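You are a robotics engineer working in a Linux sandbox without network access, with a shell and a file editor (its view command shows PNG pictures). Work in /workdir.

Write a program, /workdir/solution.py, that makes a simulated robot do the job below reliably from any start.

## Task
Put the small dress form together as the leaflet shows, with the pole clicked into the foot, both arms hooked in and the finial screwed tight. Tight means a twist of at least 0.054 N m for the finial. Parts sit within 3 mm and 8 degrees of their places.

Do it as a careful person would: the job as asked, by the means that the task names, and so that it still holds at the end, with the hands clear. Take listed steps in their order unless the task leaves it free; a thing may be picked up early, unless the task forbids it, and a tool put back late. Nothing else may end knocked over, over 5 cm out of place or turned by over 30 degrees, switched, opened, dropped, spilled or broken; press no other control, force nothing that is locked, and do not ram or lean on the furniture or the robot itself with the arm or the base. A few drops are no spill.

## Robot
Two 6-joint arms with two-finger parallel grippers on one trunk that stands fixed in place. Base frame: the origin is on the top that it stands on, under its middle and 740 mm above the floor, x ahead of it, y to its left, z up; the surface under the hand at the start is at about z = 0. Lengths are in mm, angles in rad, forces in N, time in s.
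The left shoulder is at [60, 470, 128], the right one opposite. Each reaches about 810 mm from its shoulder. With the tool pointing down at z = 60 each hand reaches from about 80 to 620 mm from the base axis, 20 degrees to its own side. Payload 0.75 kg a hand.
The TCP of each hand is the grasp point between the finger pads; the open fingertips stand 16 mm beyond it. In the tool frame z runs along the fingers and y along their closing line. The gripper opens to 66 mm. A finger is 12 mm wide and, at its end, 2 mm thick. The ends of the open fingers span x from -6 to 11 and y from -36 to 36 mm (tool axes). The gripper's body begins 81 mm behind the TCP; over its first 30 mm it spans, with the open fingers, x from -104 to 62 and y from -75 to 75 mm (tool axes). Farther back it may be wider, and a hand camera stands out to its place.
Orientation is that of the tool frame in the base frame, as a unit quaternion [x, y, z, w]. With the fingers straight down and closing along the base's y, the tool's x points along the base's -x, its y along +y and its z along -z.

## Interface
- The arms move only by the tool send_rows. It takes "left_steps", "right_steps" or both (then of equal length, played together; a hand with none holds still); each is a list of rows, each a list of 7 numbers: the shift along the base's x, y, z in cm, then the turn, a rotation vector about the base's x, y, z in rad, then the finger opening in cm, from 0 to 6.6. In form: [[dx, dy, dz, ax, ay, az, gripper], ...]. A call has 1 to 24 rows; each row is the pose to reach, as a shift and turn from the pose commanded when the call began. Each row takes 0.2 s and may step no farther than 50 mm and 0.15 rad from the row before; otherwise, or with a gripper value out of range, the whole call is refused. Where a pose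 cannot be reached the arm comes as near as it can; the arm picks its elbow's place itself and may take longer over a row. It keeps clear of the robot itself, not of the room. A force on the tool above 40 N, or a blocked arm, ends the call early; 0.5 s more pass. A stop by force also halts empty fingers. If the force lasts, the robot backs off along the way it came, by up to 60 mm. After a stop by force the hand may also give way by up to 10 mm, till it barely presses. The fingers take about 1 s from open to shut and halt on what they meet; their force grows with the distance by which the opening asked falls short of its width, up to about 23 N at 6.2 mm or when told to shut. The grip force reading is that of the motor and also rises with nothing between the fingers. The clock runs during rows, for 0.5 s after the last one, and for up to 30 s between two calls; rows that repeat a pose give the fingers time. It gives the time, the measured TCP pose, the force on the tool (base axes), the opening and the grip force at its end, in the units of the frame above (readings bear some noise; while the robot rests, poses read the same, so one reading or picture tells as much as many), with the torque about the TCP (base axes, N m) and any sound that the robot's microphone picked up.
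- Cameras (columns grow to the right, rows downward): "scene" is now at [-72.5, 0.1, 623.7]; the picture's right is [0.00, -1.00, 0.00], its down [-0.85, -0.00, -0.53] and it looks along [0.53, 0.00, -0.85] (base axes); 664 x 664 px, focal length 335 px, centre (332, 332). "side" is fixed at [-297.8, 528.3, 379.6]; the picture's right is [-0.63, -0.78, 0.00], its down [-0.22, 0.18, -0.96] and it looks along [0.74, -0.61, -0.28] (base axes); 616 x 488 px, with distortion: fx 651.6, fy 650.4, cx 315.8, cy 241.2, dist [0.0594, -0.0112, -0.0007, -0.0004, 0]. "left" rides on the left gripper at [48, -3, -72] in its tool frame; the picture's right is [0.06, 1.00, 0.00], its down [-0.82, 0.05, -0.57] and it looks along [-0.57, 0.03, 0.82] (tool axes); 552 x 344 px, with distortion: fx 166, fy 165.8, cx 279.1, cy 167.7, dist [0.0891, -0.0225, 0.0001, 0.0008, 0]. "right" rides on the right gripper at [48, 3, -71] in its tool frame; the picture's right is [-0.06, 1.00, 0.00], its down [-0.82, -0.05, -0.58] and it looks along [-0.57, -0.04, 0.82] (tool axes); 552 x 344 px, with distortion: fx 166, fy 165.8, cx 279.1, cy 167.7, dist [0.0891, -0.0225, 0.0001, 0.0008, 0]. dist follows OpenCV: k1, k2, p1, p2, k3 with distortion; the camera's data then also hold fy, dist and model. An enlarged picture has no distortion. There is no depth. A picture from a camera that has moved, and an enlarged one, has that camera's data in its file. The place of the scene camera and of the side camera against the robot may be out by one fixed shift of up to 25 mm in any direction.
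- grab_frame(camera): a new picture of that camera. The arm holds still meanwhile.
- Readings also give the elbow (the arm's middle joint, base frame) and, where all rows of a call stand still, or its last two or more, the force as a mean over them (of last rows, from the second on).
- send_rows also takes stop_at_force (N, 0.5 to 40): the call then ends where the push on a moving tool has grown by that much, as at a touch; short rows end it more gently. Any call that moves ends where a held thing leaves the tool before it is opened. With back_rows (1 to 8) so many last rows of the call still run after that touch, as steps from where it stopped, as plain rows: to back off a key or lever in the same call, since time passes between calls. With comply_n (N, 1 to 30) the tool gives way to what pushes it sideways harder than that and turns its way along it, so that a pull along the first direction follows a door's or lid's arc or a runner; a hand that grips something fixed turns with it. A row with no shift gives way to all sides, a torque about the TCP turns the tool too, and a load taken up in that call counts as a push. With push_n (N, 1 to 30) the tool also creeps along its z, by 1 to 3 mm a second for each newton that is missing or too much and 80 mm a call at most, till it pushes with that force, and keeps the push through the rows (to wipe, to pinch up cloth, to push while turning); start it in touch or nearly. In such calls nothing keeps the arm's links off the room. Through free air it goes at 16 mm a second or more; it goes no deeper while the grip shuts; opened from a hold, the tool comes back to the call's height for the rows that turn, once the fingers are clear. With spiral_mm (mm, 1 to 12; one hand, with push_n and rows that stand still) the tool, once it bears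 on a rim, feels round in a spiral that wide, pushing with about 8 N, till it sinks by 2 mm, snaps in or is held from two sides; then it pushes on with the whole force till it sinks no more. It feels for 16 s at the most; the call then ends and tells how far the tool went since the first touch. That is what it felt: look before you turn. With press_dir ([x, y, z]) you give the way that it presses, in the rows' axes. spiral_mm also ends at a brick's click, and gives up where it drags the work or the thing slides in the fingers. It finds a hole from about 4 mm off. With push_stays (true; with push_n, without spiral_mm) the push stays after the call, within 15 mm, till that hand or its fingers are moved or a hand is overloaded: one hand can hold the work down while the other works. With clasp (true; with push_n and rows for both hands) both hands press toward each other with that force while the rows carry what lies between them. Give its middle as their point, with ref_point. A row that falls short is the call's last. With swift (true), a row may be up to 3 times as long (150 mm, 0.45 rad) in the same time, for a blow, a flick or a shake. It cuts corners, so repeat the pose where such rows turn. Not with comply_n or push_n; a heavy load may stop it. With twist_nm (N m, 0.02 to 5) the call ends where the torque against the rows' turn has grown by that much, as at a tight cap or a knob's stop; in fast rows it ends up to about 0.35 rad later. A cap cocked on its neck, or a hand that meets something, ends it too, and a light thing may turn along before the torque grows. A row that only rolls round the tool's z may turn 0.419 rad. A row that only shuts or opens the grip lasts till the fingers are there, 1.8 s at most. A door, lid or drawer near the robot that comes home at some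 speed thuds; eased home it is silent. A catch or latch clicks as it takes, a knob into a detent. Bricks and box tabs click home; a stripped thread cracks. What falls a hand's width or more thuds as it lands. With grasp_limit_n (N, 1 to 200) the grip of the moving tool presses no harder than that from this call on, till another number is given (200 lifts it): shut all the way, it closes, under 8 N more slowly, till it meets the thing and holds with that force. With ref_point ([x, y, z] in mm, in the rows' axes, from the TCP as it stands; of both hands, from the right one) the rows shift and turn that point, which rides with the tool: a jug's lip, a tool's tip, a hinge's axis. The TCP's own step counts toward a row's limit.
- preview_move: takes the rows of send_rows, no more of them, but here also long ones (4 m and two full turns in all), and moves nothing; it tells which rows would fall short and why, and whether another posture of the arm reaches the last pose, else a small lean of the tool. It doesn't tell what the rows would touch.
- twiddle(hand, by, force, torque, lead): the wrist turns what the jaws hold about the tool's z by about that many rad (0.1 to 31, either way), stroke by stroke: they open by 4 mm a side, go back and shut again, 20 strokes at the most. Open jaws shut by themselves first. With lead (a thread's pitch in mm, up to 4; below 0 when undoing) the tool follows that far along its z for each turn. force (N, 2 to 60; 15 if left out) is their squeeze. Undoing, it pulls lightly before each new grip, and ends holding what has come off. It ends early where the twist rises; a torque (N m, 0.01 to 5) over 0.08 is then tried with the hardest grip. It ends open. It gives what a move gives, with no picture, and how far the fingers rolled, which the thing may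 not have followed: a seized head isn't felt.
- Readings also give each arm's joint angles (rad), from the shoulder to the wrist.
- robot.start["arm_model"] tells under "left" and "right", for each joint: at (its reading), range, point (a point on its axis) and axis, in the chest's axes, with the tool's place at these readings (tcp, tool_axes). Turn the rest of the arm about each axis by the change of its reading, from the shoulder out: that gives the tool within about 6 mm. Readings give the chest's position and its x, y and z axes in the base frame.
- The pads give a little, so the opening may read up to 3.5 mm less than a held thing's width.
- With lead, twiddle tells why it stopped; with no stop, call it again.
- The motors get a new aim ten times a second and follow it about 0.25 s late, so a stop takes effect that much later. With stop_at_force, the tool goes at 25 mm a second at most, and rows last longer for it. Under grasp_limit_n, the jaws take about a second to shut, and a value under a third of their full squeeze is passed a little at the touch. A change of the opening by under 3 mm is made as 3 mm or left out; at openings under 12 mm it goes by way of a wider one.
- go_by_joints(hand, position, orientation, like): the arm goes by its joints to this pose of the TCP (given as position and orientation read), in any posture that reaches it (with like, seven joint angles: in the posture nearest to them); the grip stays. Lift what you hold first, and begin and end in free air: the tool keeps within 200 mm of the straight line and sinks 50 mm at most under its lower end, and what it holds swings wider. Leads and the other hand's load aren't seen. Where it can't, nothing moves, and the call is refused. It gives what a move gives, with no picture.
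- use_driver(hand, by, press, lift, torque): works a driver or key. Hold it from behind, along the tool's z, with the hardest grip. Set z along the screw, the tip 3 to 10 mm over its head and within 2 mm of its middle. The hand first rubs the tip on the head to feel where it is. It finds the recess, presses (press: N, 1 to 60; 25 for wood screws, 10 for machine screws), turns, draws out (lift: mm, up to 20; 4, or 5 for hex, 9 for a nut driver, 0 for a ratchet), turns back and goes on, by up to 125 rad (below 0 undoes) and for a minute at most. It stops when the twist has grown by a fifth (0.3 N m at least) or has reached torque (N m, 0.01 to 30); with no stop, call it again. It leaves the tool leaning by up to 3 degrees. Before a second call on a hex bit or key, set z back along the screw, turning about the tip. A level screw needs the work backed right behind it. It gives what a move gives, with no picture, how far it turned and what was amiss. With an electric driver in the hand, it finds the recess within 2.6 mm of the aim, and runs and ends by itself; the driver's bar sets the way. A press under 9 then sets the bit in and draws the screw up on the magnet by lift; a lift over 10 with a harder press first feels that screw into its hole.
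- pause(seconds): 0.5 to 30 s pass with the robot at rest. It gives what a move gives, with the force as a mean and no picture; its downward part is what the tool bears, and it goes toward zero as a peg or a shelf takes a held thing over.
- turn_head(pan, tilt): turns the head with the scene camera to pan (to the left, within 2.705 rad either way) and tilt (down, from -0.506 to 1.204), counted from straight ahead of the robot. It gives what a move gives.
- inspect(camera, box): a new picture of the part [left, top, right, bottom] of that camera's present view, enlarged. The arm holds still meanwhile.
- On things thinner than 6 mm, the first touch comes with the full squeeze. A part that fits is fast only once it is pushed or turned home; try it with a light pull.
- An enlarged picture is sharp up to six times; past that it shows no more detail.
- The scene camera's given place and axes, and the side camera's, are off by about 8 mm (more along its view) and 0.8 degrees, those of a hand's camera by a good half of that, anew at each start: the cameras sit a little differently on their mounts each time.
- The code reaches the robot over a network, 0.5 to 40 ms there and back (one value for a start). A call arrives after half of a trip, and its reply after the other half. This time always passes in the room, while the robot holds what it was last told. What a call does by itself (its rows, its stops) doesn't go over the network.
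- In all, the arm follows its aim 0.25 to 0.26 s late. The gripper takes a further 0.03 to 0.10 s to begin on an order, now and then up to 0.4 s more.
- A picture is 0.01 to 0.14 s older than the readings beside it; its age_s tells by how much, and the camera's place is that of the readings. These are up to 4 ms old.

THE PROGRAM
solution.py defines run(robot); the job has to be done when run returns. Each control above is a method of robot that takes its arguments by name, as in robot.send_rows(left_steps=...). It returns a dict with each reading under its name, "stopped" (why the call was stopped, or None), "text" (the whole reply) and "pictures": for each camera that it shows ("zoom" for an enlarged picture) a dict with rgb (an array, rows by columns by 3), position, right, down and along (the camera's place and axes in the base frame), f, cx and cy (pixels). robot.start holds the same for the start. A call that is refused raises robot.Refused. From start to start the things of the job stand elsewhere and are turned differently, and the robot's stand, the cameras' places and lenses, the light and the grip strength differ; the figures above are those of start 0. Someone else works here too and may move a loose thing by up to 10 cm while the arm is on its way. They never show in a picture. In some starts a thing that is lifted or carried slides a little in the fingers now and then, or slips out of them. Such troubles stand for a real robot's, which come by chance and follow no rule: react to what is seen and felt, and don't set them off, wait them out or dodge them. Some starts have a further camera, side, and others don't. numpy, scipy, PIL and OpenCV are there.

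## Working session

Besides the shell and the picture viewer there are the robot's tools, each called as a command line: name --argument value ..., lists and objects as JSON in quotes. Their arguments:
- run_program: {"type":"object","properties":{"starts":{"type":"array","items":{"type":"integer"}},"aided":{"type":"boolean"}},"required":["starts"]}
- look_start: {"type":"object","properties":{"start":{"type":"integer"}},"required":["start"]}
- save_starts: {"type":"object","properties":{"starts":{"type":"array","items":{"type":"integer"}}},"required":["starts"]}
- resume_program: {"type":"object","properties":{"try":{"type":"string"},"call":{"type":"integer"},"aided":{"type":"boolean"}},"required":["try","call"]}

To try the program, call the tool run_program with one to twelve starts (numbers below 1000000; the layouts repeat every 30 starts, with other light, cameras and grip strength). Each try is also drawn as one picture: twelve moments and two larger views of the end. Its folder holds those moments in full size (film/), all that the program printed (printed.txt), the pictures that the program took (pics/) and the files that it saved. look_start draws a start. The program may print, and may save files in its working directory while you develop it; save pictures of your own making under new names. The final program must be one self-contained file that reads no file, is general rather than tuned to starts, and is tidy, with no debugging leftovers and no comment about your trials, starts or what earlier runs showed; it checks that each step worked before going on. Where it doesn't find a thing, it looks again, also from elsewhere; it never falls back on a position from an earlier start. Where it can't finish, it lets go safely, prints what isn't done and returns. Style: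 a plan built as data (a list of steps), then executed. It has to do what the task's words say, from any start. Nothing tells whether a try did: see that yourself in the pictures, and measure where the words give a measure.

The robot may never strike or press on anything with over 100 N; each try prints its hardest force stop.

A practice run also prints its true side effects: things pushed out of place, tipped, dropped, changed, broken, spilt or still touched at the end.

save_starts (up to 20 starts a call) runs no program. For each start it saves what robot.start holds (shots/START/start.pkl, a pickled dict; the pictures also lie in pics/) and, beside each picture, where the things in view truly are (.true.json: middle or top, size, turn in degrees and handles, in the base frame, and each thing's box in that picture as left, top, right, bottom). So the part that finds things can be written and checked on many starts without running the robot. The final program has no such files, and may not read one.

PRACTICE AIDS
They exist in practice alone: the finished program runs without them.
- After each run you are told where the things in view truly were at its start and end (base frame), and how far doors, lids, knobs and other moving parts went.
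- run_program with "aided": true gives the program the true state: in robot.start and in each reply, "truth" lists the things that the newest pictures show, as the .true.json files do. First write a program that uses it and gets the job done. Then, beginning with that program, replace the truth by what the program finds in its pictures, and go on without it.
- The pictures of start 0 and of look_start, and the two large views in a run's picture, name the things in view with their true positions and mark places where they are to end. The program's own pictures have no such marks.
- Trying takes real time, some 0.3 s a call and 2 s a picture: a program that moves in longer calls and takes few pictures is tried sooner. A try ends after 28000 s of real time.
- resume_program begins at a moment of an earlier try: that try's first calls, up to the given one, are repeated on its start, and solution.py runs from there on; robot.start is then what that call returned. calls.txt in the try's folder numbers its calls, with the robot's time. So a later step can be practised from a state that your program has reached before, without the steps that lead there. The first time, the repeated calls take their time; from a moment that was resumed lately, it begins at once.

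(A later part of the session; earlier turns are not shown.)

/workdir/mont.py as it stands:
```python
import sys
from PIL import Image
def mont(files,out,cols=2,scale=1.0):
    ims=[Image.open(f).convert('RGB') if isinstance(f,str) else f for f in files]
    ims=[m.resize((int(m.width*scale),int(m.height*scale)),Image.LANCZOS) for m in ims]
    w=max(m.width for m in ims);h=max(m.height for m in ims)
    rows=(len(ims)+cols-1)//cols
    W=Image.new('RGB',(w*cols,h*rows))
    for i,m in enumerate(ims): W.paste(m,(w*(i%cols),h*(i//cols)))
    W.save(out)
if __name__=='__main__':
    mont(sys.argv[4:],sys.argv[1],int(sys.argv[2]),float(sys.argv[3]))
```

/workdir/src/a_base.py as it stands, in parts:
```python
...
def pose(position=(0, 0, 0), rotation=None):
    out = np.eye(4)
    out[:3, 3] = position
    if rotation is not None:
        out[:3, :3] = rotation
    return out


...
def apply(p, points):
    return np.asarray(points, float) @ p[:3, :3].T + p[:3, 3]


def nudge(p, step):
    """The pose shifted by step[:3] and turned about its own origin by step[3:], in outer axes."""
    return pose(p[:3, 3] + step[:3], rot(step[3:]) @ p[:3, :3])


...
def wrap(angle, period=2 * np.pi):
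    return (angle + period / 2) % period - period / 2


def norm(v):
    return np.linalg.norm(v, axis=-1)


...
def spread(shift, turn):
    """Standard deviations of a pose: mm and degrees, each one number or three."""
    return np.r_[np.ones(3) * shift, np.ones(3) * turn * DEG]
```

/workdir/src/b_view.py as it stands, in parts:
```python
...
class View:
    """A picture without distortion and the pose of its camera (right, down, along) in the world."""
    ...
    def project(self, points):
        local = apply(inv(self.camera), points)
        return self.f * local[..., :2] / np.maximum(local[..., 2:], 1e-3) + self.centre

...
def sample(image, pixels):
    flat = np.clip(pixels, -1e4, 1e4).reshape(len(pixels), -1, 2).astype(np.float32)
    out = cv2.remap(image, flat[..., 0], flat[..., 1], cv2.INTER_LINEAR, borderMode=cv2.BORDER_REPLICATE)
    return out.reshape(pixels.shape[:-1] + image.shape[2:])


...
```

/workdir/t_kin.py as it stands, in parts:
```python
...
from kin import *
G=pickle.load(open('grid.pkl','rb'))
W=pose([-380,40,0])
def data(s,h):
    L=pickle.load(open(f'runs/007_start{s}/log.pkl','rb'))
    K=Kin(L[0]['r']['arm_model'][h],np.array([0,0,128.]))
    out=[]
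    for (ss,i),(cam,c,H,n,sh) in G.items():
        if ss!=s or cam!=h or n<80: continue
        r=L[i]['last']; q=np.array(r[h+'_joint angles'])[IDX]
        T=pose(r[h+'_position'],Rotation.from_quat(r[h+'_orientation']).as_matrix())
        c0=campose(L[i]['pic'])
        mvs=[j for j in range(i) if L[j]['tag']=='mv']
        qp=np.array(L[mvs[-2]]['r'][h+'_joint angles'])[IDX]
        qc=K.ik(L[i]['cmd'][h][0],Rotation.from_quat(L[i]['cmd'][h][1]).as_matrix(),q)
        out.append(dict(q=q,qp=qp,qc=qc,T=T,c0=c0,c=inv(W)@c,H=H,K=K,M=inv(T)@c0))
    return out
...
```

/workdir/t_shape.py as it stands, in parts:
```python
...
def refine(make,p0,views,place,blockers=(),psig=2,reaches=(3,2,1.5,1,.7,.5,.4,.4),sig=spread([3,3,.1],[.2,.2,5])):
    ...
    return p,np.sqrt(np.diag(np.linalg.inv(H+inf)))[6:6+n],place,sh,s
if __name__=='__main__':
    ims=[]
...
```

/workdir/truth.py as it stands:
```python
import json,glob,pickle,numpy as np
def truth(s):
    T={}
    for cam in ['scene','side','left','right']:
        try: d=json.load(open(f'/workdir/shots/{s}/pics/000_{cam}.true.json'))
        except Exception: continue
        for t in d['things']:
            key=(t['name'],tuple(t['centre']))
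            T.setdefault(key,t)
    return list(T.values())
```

View /workdir/m1.png

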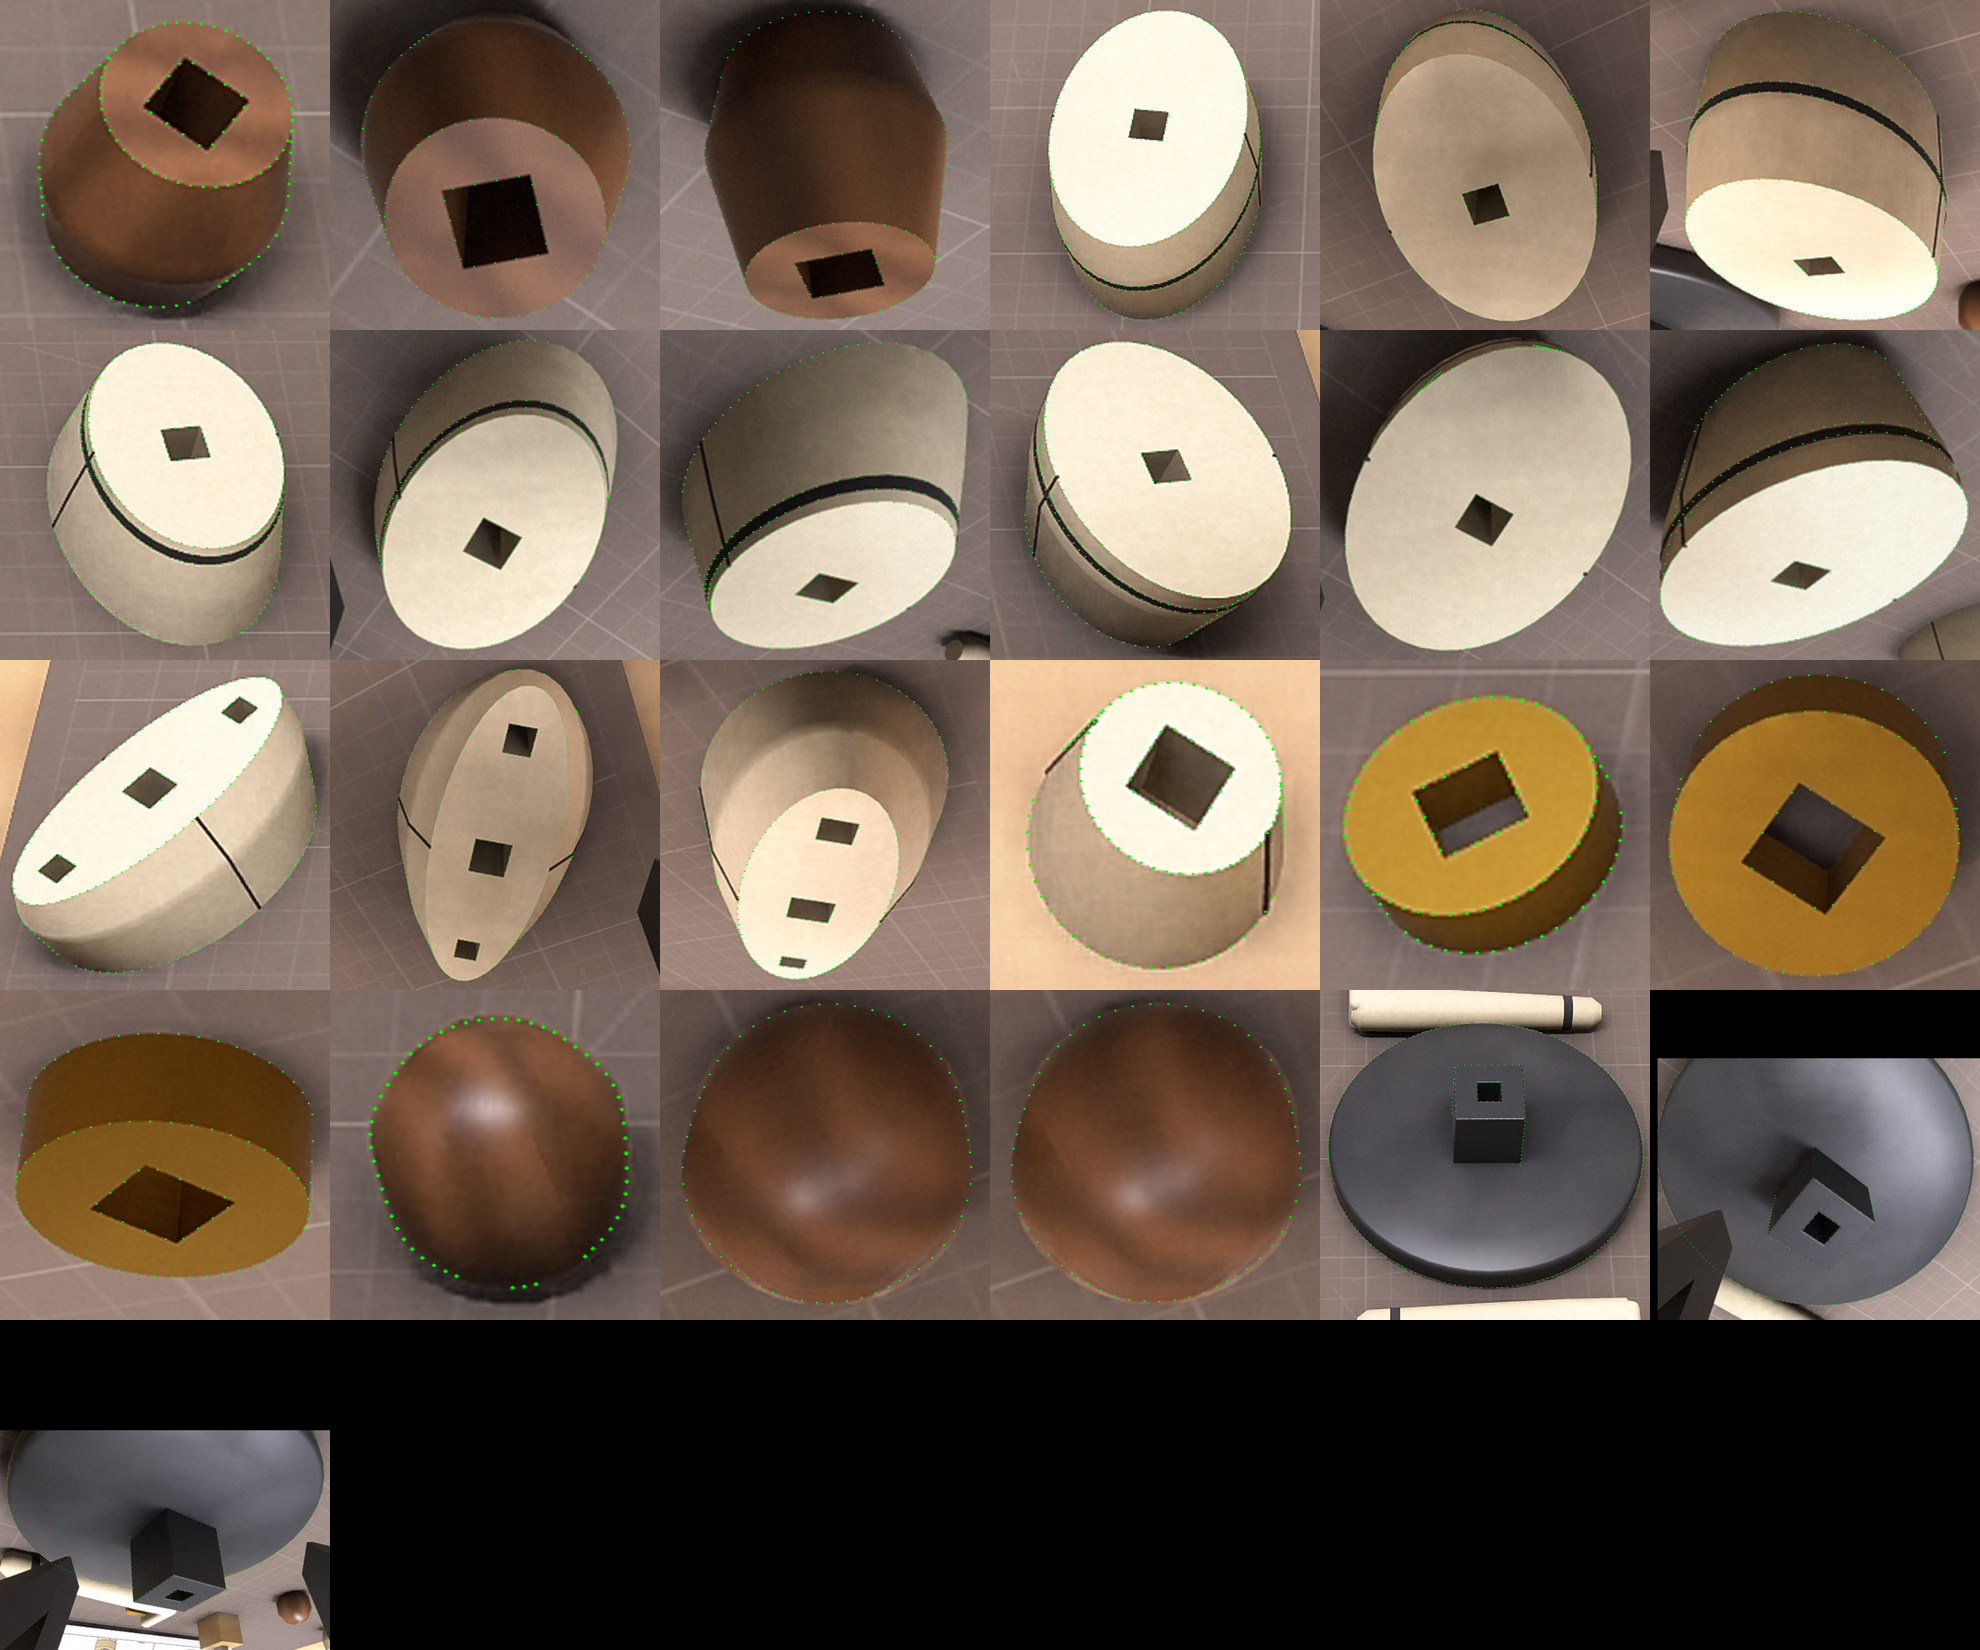

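```bash
cd /workdir
cat > src/f_arm.py <<'E'
# ---------------------------------------------------------------- arm kinematics

JOINTS = [0, 1, 3, 4, 5, 6]
PLAY = np.array([5, 28, 17, 9, 8, 5]) * 1e-3
ERROR_SPREAD = np.r_[np.array([2, 1.5, 1.5, 5, 4, 5]) * DEG, spread([40, 40, 2], [0.1, 0.1, 2]), spread(4, 0.5)]


def about(axis, angles):
    """Rotation matrices about y (1) or z (2) for an array of angles."""
    out = np.zeros(np.shape(angles) + (3, 3))
    i, j = (axis + 1) % 3, (axis + 2) % 3
    out[..., axis, axis] = 1
    out[..., i, i] = out[..., j, j] = np.cos(angles)
    out[..., j, i], out[..., i, j] = np.sin(angles), -np.sin(angles)
    return out


def read_camera(picture):
    u, _, vt = np.linalg.svd(np.array([picture["right"], picture["down"], picture["along"]], float).T)
    return pose(picture["position"], u @ vt)


class Arm:
    """One arm: its chain as the motors read it, and the errors that lie between that and the world.

    The errors are six joint offsets, the place of the base in the world and the seat of the hand camera.
    """

    def __init__(self, side, start):
        self.side, self.sign = side, 1 if side == "left" else -1
        model = start["arm_model"][side]
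        self.signs = np.array([-self.sign, 1, 1, -self.sign, 1, -self.sign])
        points, at = np.array(model["point"])[JOINTS], np.array(model["at"])[JOINTS]
        self.limits = np.sort(np.array(model["range"])[JOINTS] * self.signs[:, None], axis=1)
        self.shoulder = points[1] + start["chest position"]
        upper = points[2] - points[1]
        self.lengths = norm(np.array([upper, points[4] - points[2], model["tcp"] - points[4]]))
        outward = about(2, at[0] * self.signs[0]) @ EX
        self.crank = np.arctan2(upper @ outward, upper[2]) - at[1]
        self.errors, self.first_base, self.sightings = np.zeros(18), np.eye(4), []
        self.joints = at * self.signs
        self.update(start)
        self.seat = inv(self.read) @ read_camera(start["pictures"][side])
        self.aim, self.sag, self.grip, self.held = self.read, np.zeros(6), self.opening, None

    def update(self, reply):
        turn = Rotation.from_quat(reply[self.side + "_orientation"]).as_matrix()
        self.read = pose(reply[self.side + "_position"], turn)
        self.joints = self.nearest(self.read, np.array(reply[self.side + "_joint angles"])[JOINTS] * self.signs)
        self.opening = reply[self.side + "_gripper_width"]
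        self.force = np.array(reply[self.side + "_contact_force"])

    def chain(self, u):
        """Tool pose, wrist and elbow in the base frame for joint angles (one set or many)."""
        u = np.asarray(u, float)
        waist = about(2, u[..., 0])
        elbow = self.shoulder + self.lengths[0] * (waist @ about(1, u[..., 1] + self.crank))[..., 2]
        forearm = waist @ about(1, u[..., 1] + u[..., 2])
        wrist = elbow + self.lengths[1] * forearm[..., 2]
        tool = np.zeros(u.shape[:-1] + (4, 4))
        tool[..., :3, :3] = forearm @ about(2, u[..., 3]) @ about(1, u[..., 4]) @ about(2, u[..., 5])
        tool[..., :3, 3], tool[..., 3, 3] = wrist + self.lengths[2] * tool[..., :3, 2], 1
        return tool, wrist, elbow

    def unchain(self, tool):
        """Joint angles with the elbow up and the wrist bent forward; a pose out of reach is cut short."""
        upper, fore, hand = self.lengths
        x, y, z = tool[:3, 3] - hand * tool[:3, 2] - self.shoulder
        span = np.sqrt(x * x + y * y + z * z)
        bend = np.arccos(np.clip((span ** 2 - upper ** 2 - fore ** 2) / (2 * upper * fore), -1, 1))
        lift = np.arctan2(np.hypot(x, y), z) - np.arctan2(fore * np.sin(bend), upper + fore * np.cos(bend))
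        waist = np.arctan2(y, x)
        w = (about(2, waist) @ about(1, lift + bend)).T @ tool[:3, :3]
        return np.array([waist, lift - self.crank, bend + self.crank, np.arctan2(w[1, 2], w[0, 2]),
                         np.arccos(np.clip(w[2, 2], -1, 1)), np.arctan2(w[2, 1], -w[2, 0])])

    def nearest(self, tool, like):
        u = self.unchain(tool)
        if like[4] < 0:
            u[3:] = u[3] + np.pi, -u[4], u[5] + np.pi
        return like + wrap(u - like)

    def base(self, errors=None):
        return nudge(self.first_base, (self.errors if errors is None else errors)[6:12])

    def world(self, u):
        """True tool pose, wrist and elbow in the world for joint readings."""
        base = self.base()
        tool, wrist, elbow = self.chain(u + self.errors[:6])
        return base @ tool, apply(base, wrist), apply(base, elbow)

    def tool(self):
        return self.world(self.joints)[0]

    def readings_for(self, tool):
        """The joint readings at which the tool truly has this world pose."""
        u = self.unchain(inv(self.base()) @ tool) - self.errors[:6]
        u[3:] = wrap(u[3:])
        return u

    def freedom(self, u):
        """How far (rad) joint readings lie from limits, full stretch and a straight wrist."""
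        u = np.asarray(u)
        limits = np.minimum(u - self.limits[:, 0], self.limits[:, 1] - u).min(-1)
        return np.minimum(limits, np.minimum(u[..., 2] - self.crank - 0.25, u[..., 4] - 0.2))

    def mount(self, errors=None):
        return nudge(self.seat, (self.errors if errors is None else errors)[12:])

    def camera(self, u, errors=None):
        errors = self.errors if errors is None else errors
        return self.base(errors) @ self.chain(u + errors[:6])[0] @ self.mount(errors)

    def joints_at(self, picture):
        return self.nearest(read_camera(picture) @ inv(self.seat), self.joints)

    def learn(self, u, camera, information):
        """Takes in where the hand camera truly was at these joint readings, and fits the errors anew."""
        covariance = np.linalg.inv(information + np.diag(spread(50, 20) ** -2)) + np.diag(spread(0.5, 0.1) ** 2)
        self.sightings.append((u, camera, np.linalg.cholesky(np.linalg.inv(covariance)).T))

        def misses(errors):
            return np.array([whiten @ gap(seen, self.camera(at, errors)) for at, seen, whiten in self.sightings])

        for round_ in range(4):
            now = misses(self.errors)
            weights = 1 / np.sqrt(1 + (norm(now) / 5) ** 2) if round_ else np.ones(len(now))
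            rows = [((now - misses(self.errors + 1e-4 * step)) * weights[:, None]).ravel() / 1e-4
                    for step in np.diag(ERROR_SPREAD)]
            rows = np.array(rows).T
            self.certainty = rows.T @ rows + np.eye(18)
            pull = rows.T @ (now * weights[:, None]).ravel() - self.errors / ERROR_SPREAD
            self.errors = self.errors + ERROR_SPREAD * np.linalg.solve(self.certainty, pull)
        return norm(misses(self.errors))

    def doubt(self, u, part="camera"):
        """Standard deviations of the camera's or the tool's world pose at these joint readings."""
        def place(errors):
            camera = self.camera(u, errors)
            return camera if part == "camera" else camera @ inv(self.mount(errors))

        rows = np.array([gap(place(self.errors + 1e-3 * step), place(self.errors)) / 1e-3
                         for step in np.diag(ERROR_SPREAD)])
        certainty = self.certainty if self.sightings else np.eye(18)
        return np.sqrt(np.diag(rows.T @ np.linalg.solve(certainty, rows)))
E
cat > t_hand.py <<'E'
from lib import *
G=pickle.load(open('grid.pkl','rb'))
def cal(s,h,verbose=False):
    L=pickle.load(open(f'runs/007_start{s}/log.pkl','rb'))
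    a=Arm(h,L[0]['r']); a.first_base=pose([-380,40,0]); n0=0
    for (ss,i),(cam,c,H,n,sh) in G.items():
        if ss==s and cam==h and n>80:
            a.update(L[i]['last']); u=a.joints_at(L[i]['pic']); pre=gap(c,a.camera(u)); m=a.learn(u,c,H); n0+=1
            if verbose and n0 in(2,3,4,6,8,12,20): print(n0,pre[:3],pre[3:]/DEG,a.errors[12:15],a.doubt(u,'tool')[:3])
    if verbose: print(s,h,m.round(1),'\n',a.errors[:6]/DEG,a.errors[6:9],a.errors[9:12]/DEG,a.mount()[:3,3],a.errors[15:]/DEG,a.lengths,a.crank)
    return L,a
def ortho(v,T,ax,rng0,rng1,level,S=4):
    A=np.arange(*rng0,1/S);B=np.arange(*rng1,1/S); X=np.zeros((len(B),len(A),3)); X[...,ax[0]]=A[None];X[...,ax[1]]=B[:,None];X[...,3-sum(ax)]=level
    im=(255*(sample(v.rgb,v.project(apply(T,X))).clip(0,255)/255)**.6).astype(np.uint8).copy()
    for a in range(-200,200,10):
        if rng0[0]<=a<rng0[1]:
            x=int((a-rng0[0])*S); im[::4,x]=(0,255,255)
            if a%20==0: cv2.putText(im,str(a),(x-10,12),0,.45,(255,0,0),1,cv2.LINE_AA)
        if rng1[0]<=a<rng1[1]:
            y=int((a-rng1[0])*S); im[y,::4]=(0,255,255)
            if a%20==0: cv2.putText(im,str(a),(0,y+4),0,.45,(255,0,0),1,cv2.LINE_AA)
    return Image.fromarray(im)
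if __name__=='__main__':
    for s in(0,31,4):
        for h in('left','right'): L,a=cal(s,h,s==0 or h=='right')
    L,a=cal(31,'right')
    sc=G[31,4][1]; ims=[]
    for e in [e for e in L if e['tag']=='hand' and e['camera']=='scene' and 'box' in e]:
        a.update(e['last']); T=a.tool(); v=View(e['pic'],sc); print(apply(inv(T),sc[:3,3]),a.opening)
        ims.append(ortho(v,T,(2,0),(-150,30),(-120,80),-33) if not ims else ortho(v,T,(2,1),(-150,30),(-100,100),0))
    mont(ims,'m1.png',3,.9)
E
python3 t_hand.py
```

```text
2 [ 0.14  0.27 -0.53] [0.09 0.26 0.38] [ 1.    0.43 -0.09] [4.04 3.85 3.22]
3 [-4.24 -5.02 -2.69] [ 0.26 -0.04  0.03] [ 3.82 -1.34  2.42] [2.96 2.27 2.13]
4 [-0.04  2.86 -0.24] [-0.07  0.08 -0.18] [ 1.17 -2.91  2.51] [1.52 1.53 2.17]
6 [-0.36  2.25 -0.02] [-0.07  0.18 -0.02] [-0.14 -4.08  3.03] [0.52 0.63 1.21]
8 [ 0.53 -0.13 -0.39] [-0.03  0.11 -0.01] [ 0.04 -4.41  2.75] [0.39 0.48 0.98]
12 [-0.17 -0.32  0.3 ] [ 0.16 -0.06 -0.06] [ 0.22 -4.19  2.41] [0.29 0.3  0.84]
20 [-0.45 -0.62 -0.39] [ 0.07 -0.13 -0.01] [ 0.46 -4.04  2.65] [0.26 0.23 0.65]
0 left [1.3 3.2 1.4 1.4 1.3 2.3 1.1 0.7 1.1 1.3 1.7 1.4 1.6 1.1 1.7 1.3 1.  1.  1.2 1.7 2.1 1.6 1.7 0.5 1.3] 
 [ 0.88 -0.37  0.2  -5.49 -1.25  4.49] [3.51 2.53 0.21] [-0.14  0.1   0.81] [ 47.78  -7.4  -69.65] [ 0.3 -0.1  0.1] [305.93 300.   199.81] 0.19589522178854807
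2 [ 3.69 -3.59  2.07] [-0.19  0.39 -1.2 ] [-0.96 -0.08  3.41] [2.54 3.86 1.32]
3 [-0.77  0.47 -0.24] [ 0.15 -0.14  0.21] [-0.96 -1.55  3.04] [2.19 3.45 1.2 ]
4 [ 0.27 -0.94 -1.  ] [ 0.04 -0.14 -0.24] [-1.1  -1.64  2.46] [0.91 1.22 1.15]
6 [0.17 0.34 0.37] [-0.05  0.06 -0.  ] [-0.85 -1.53  1.92] [0.69 0.83 0.95]
8 [ 0.44 -0.11  0.41] [-0.05  0.05  0.01] [-0.57 -1.21  2.07] [0.69 0.66 0.8 ]
12 [-1.05  2.63  0.58] [ 0.15 -0.12  0.01] [-2.19 -1.16  2.86] [0.46 0.46 0.72]
20 [-1.74  3.97  2.19] [ 0.44 -0.01  0.34] [-0.9  -0.46  1.67] [0.31 0.33 0.55]
0 right [ 0.8  2.7  1.6  2.4  1.6  1.2  0.9  1.6  0.8  9.5  0.4  6.4  1.3  2.   1.4  2.   1.3  1.   2.1 10.2  1.6  1.4  0.9  2.   2.4 27.2] 
 [-0.65 -0.07 -0.46  4.27 -2.06 -0.44] [-3.75 -1.    0.39] [ 0.16  0.18 -0.74] [ 46.96   2.41 -69.56] [ 0.01  0.74 -0.  ] [305.91 299.99 199.71] 0.19577701257443253
2 [-1.23  1.75  0.44] [ 0.4  -0.12  0.25] [ 0.54  0.01 -0.76] [2.61 3.91 1.3 ]
3 [-0.47  0.79 -0.28] [ 0.13 -0.07  0.2 ] [ 0.61 -0.75 -1.25] [2.3 3.7 1.2]
4 [ 0.67 -0.26 -0.47] [-0.08  0.13 -0.15] [ 0.3  -1.31 -1.52] [0.92 1.33 1.19]
6 [ 0.21 -0.15 -0.02] [-0.01  0.06 -0.02] [ 0.65 -0.75 -2.42] [0.7  0.86 0.94]
8 [0.77 0.09 0.28] [0.01 0.11 0.01] [ 0.67 -0.66 -2.27] [0.69 0.68 0.79]
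12 [ 0.57  0.15 -0.04] [-0.    0.04  0.01] [ 0.5  -0.84 -2.24] [0.41 0.4  0.68]
20 [ 0.75 -0.08  0.3 ] [ 0.02  0.13 -0.01] [ 0.57 -0.54 -3.43] [0.27 0.27 0.5 ]
31 right [0.9 1.2 0.9 0.8 0.8 0.6 0.7 1.3 1.5 1.7 0.6 1.  0.5 0.9 0.9 1.5 0.4 1.4 1.  1.6 1.2 1.  2.3 1.6 1.7 1.2] 
 [ 0.14 -0.33  0.26 -1.01 -2.09  1.29] [-6.69  2.02  0.11] [-0.02  0.21  0.  ] [ 47.5    2.08 -75.17] [-0.23  0.45  0.02] [305.85 300.01 199.71] 0.19584930793949618
2 [ 4.36 -2.36 -1.71] [-0.11  0.1  -0.6 ] [ 4.41 -0.33  2.3 ] [2.56 3.87 1.32]
3 [-0.14  0.63  0.24] [-0.13 -0.17  0.1 ] [ 4.61 -1.36  1.77] [2.22 3.53 1.23]
4 [ 1.57 -0.54 -1.31] [ 0.19  0.13 -0.03] [ 3.68 -3.19  1.62] [0.88 1.29 1.17]
6 [-0.02 -0.33  0.09] [0.1  0.06 0.02] [ 4.04 -3.    1.16] [0.68 0.84 0.95]
8 [ 0.05 -0.23 -0.02] [ 0.1  -0.03  0.04] [ 4.23 -3.45  1.51] [0.68 0.67 0.79]
12 [-0.06 -0.11  0.35] [ 0.02 -0.01 -0.07] [ 4.33 -3.11  1.66] [0.39 0.41 0.68]
20 [0.37 0.08 0.02] [-0.03  0.04  0.03] [ 4.46 -3.    0.94] [0.27 0.28 0.5 ]
4 right [0.5 0.8 1.1 1.5 0.5 0.4 1.4 0.6 1.4 1.6 1.2 1.  1.2 1.4 0.8 1.9 2.  1.7 1.6 0.5 0.8 1.5 1.4] 
 [-0.53 -0.25 -0.07  2.97  1.22  0.05] [ 7.16 -1.75  0.46] [ 0.11  0.21 -0.4 ] [ 52.61  -0.42 -70.45] [-0.52  0.04  0.04] [305.87 300.06 199.71] 0.19575615404230728
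[123.73 421.22  49.16] 66.0
[433.22 101.35  34.31] 66.0
[-432.02  -98.57   47.61] 19.8
```

View /workdir/m1.png

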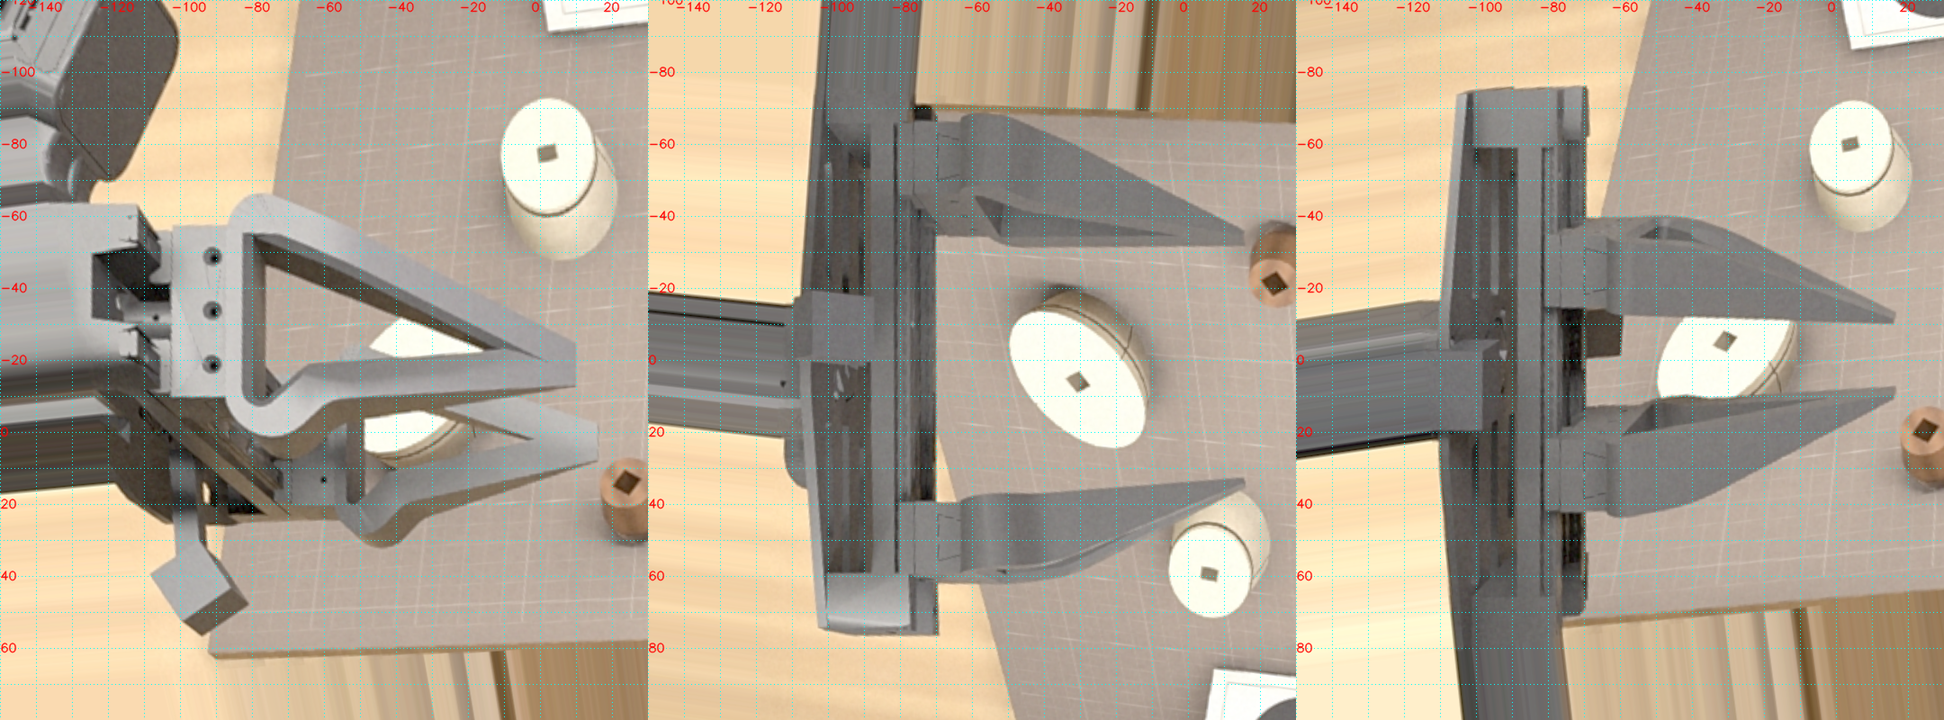

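```bash
cd /workdir && ls -la . src runs && wc -l src/*.py *.py
```

```text
.:
total 33148
drwxr-xr-x  8 agent agent     4096 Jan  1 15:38 .
drwxr-xr-x 22 root  root      4096 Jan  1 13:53 ..
drwxr-xr-x  2 agent agent     4096 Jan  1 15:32 __pycache__
-rw-r--r--  1 agent agent     2562 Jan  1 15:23 dev.py
-rw-r--r--  1 agent agent    80892 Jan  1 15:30 grid.pkl
-rw-r--r--  1 agent agent     1141 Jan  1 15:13 kin.py
-rw-r--r--  1 agent agent     1384 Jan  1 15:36 lib.py
-rw-r--r--  1 agent agent  1746517 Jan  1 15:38 m1.png
-rw-r--r--  1 agent agent  1994516 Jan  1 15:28 m2.png
-rw-r--r--  1 agent agent      553 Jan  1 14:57 mont.py
drwxr-xr-x  2 agent agent     4096 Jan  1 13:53 pics
-rw-r--r--  1 agent agent      592 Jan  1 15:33 plot.py
drwxr-xr-x 11 agent agent     4096 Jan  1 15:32 runs
drwxr-xr-x 42 agent agent     4096 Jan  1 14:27 shots
-rw-r--r--  1 agent agent      884 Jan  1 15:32 solution.py
drwxr-xr-x  2 agent agent     4096 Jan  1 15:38 src
drwxr-xr-x  3 agent agent     4096 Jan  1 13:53 start0
-rw-r--r--  1 agent agent      794 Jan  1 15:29 t_grid.py
-rw-r--r--  1 agent agent     1868 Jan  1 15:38 t_hand.py
-rw-r--r--  1 agent agent     2329 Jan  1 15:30 t_kin.py
-rw-r--r--  1 agent agent     3619 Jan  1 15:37 t_shape.py
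-rw-r--r--  1 agent agent     1104 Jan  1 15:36 t_views.py
-rw-r--r--  1 agent agent      358 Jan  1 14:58 truth.py
-rw-r--r--  1 agent agent 30028989 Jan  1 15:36 views0.pkl

runs:
total 44
drwxr-xr-x 11 agent agent 4096 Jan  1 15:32 .
drwxr-xr-x  8 agent agent 4096 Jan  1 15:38 ..
drwxr-xr-x  4 agent agent 4096 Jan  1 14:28 003_start0
drwxr-xr-x  3 agent agent 4096 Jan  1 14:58 004_start3
drwxr-xr-x  4 agent agent 4096 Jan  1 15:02 005_start0
drwxr-xr-x  4 agent agent 4096 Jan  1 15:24 006_start0
drwxr-xr-x  4 agent agent 4096 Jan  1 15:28 007_start0
drwxr-xr-x  4 agent agent 4096 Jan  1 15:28 007_start31
drwxr-xr-x  4 agent agent 4096 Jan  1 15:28 007_start4
drwxr-xr-x  4 agent agent 4096 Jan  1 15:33 008_start0
drwxr-xr-x  4 agent agent 4096 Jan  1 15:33 008_start4

src:
total 44
drwxr-xr-x 2 agent agent 4096 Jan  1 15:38 .
drwxr-xr-x 8 agent agent 4096 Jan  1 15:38 ..
-rw-r--r-- 1 agent agent 2203 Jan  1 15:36 a_base.py
-rw-r--r-- 1 agent agent 3774 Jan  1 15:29 b_view.py
-rw-r--r-- 1 agent agent 5812 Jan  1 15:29 c_grid.py
-rw-r--r-- 1 agent agent 9065 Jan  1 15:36 d_shape.py
-rw-r--r-- 1 agent agent 7265 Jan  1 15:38 f_arm.py
   90 src/a_base.py
   78 src/b_view.py
  125 src/c_grid.py
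  182 src/d_shape.py
  145 src/f_arm.py
   45 dev.py
   25 kin.py
   23 lib.py
   12 mont.py
    8 plot.py
   19 solution.py
   18 t_grid.py
   31 t_hand.py
   44 t_kin.py
   56 t_shape.py
   25 t_views.py
   10 truth.py
  936 total
```

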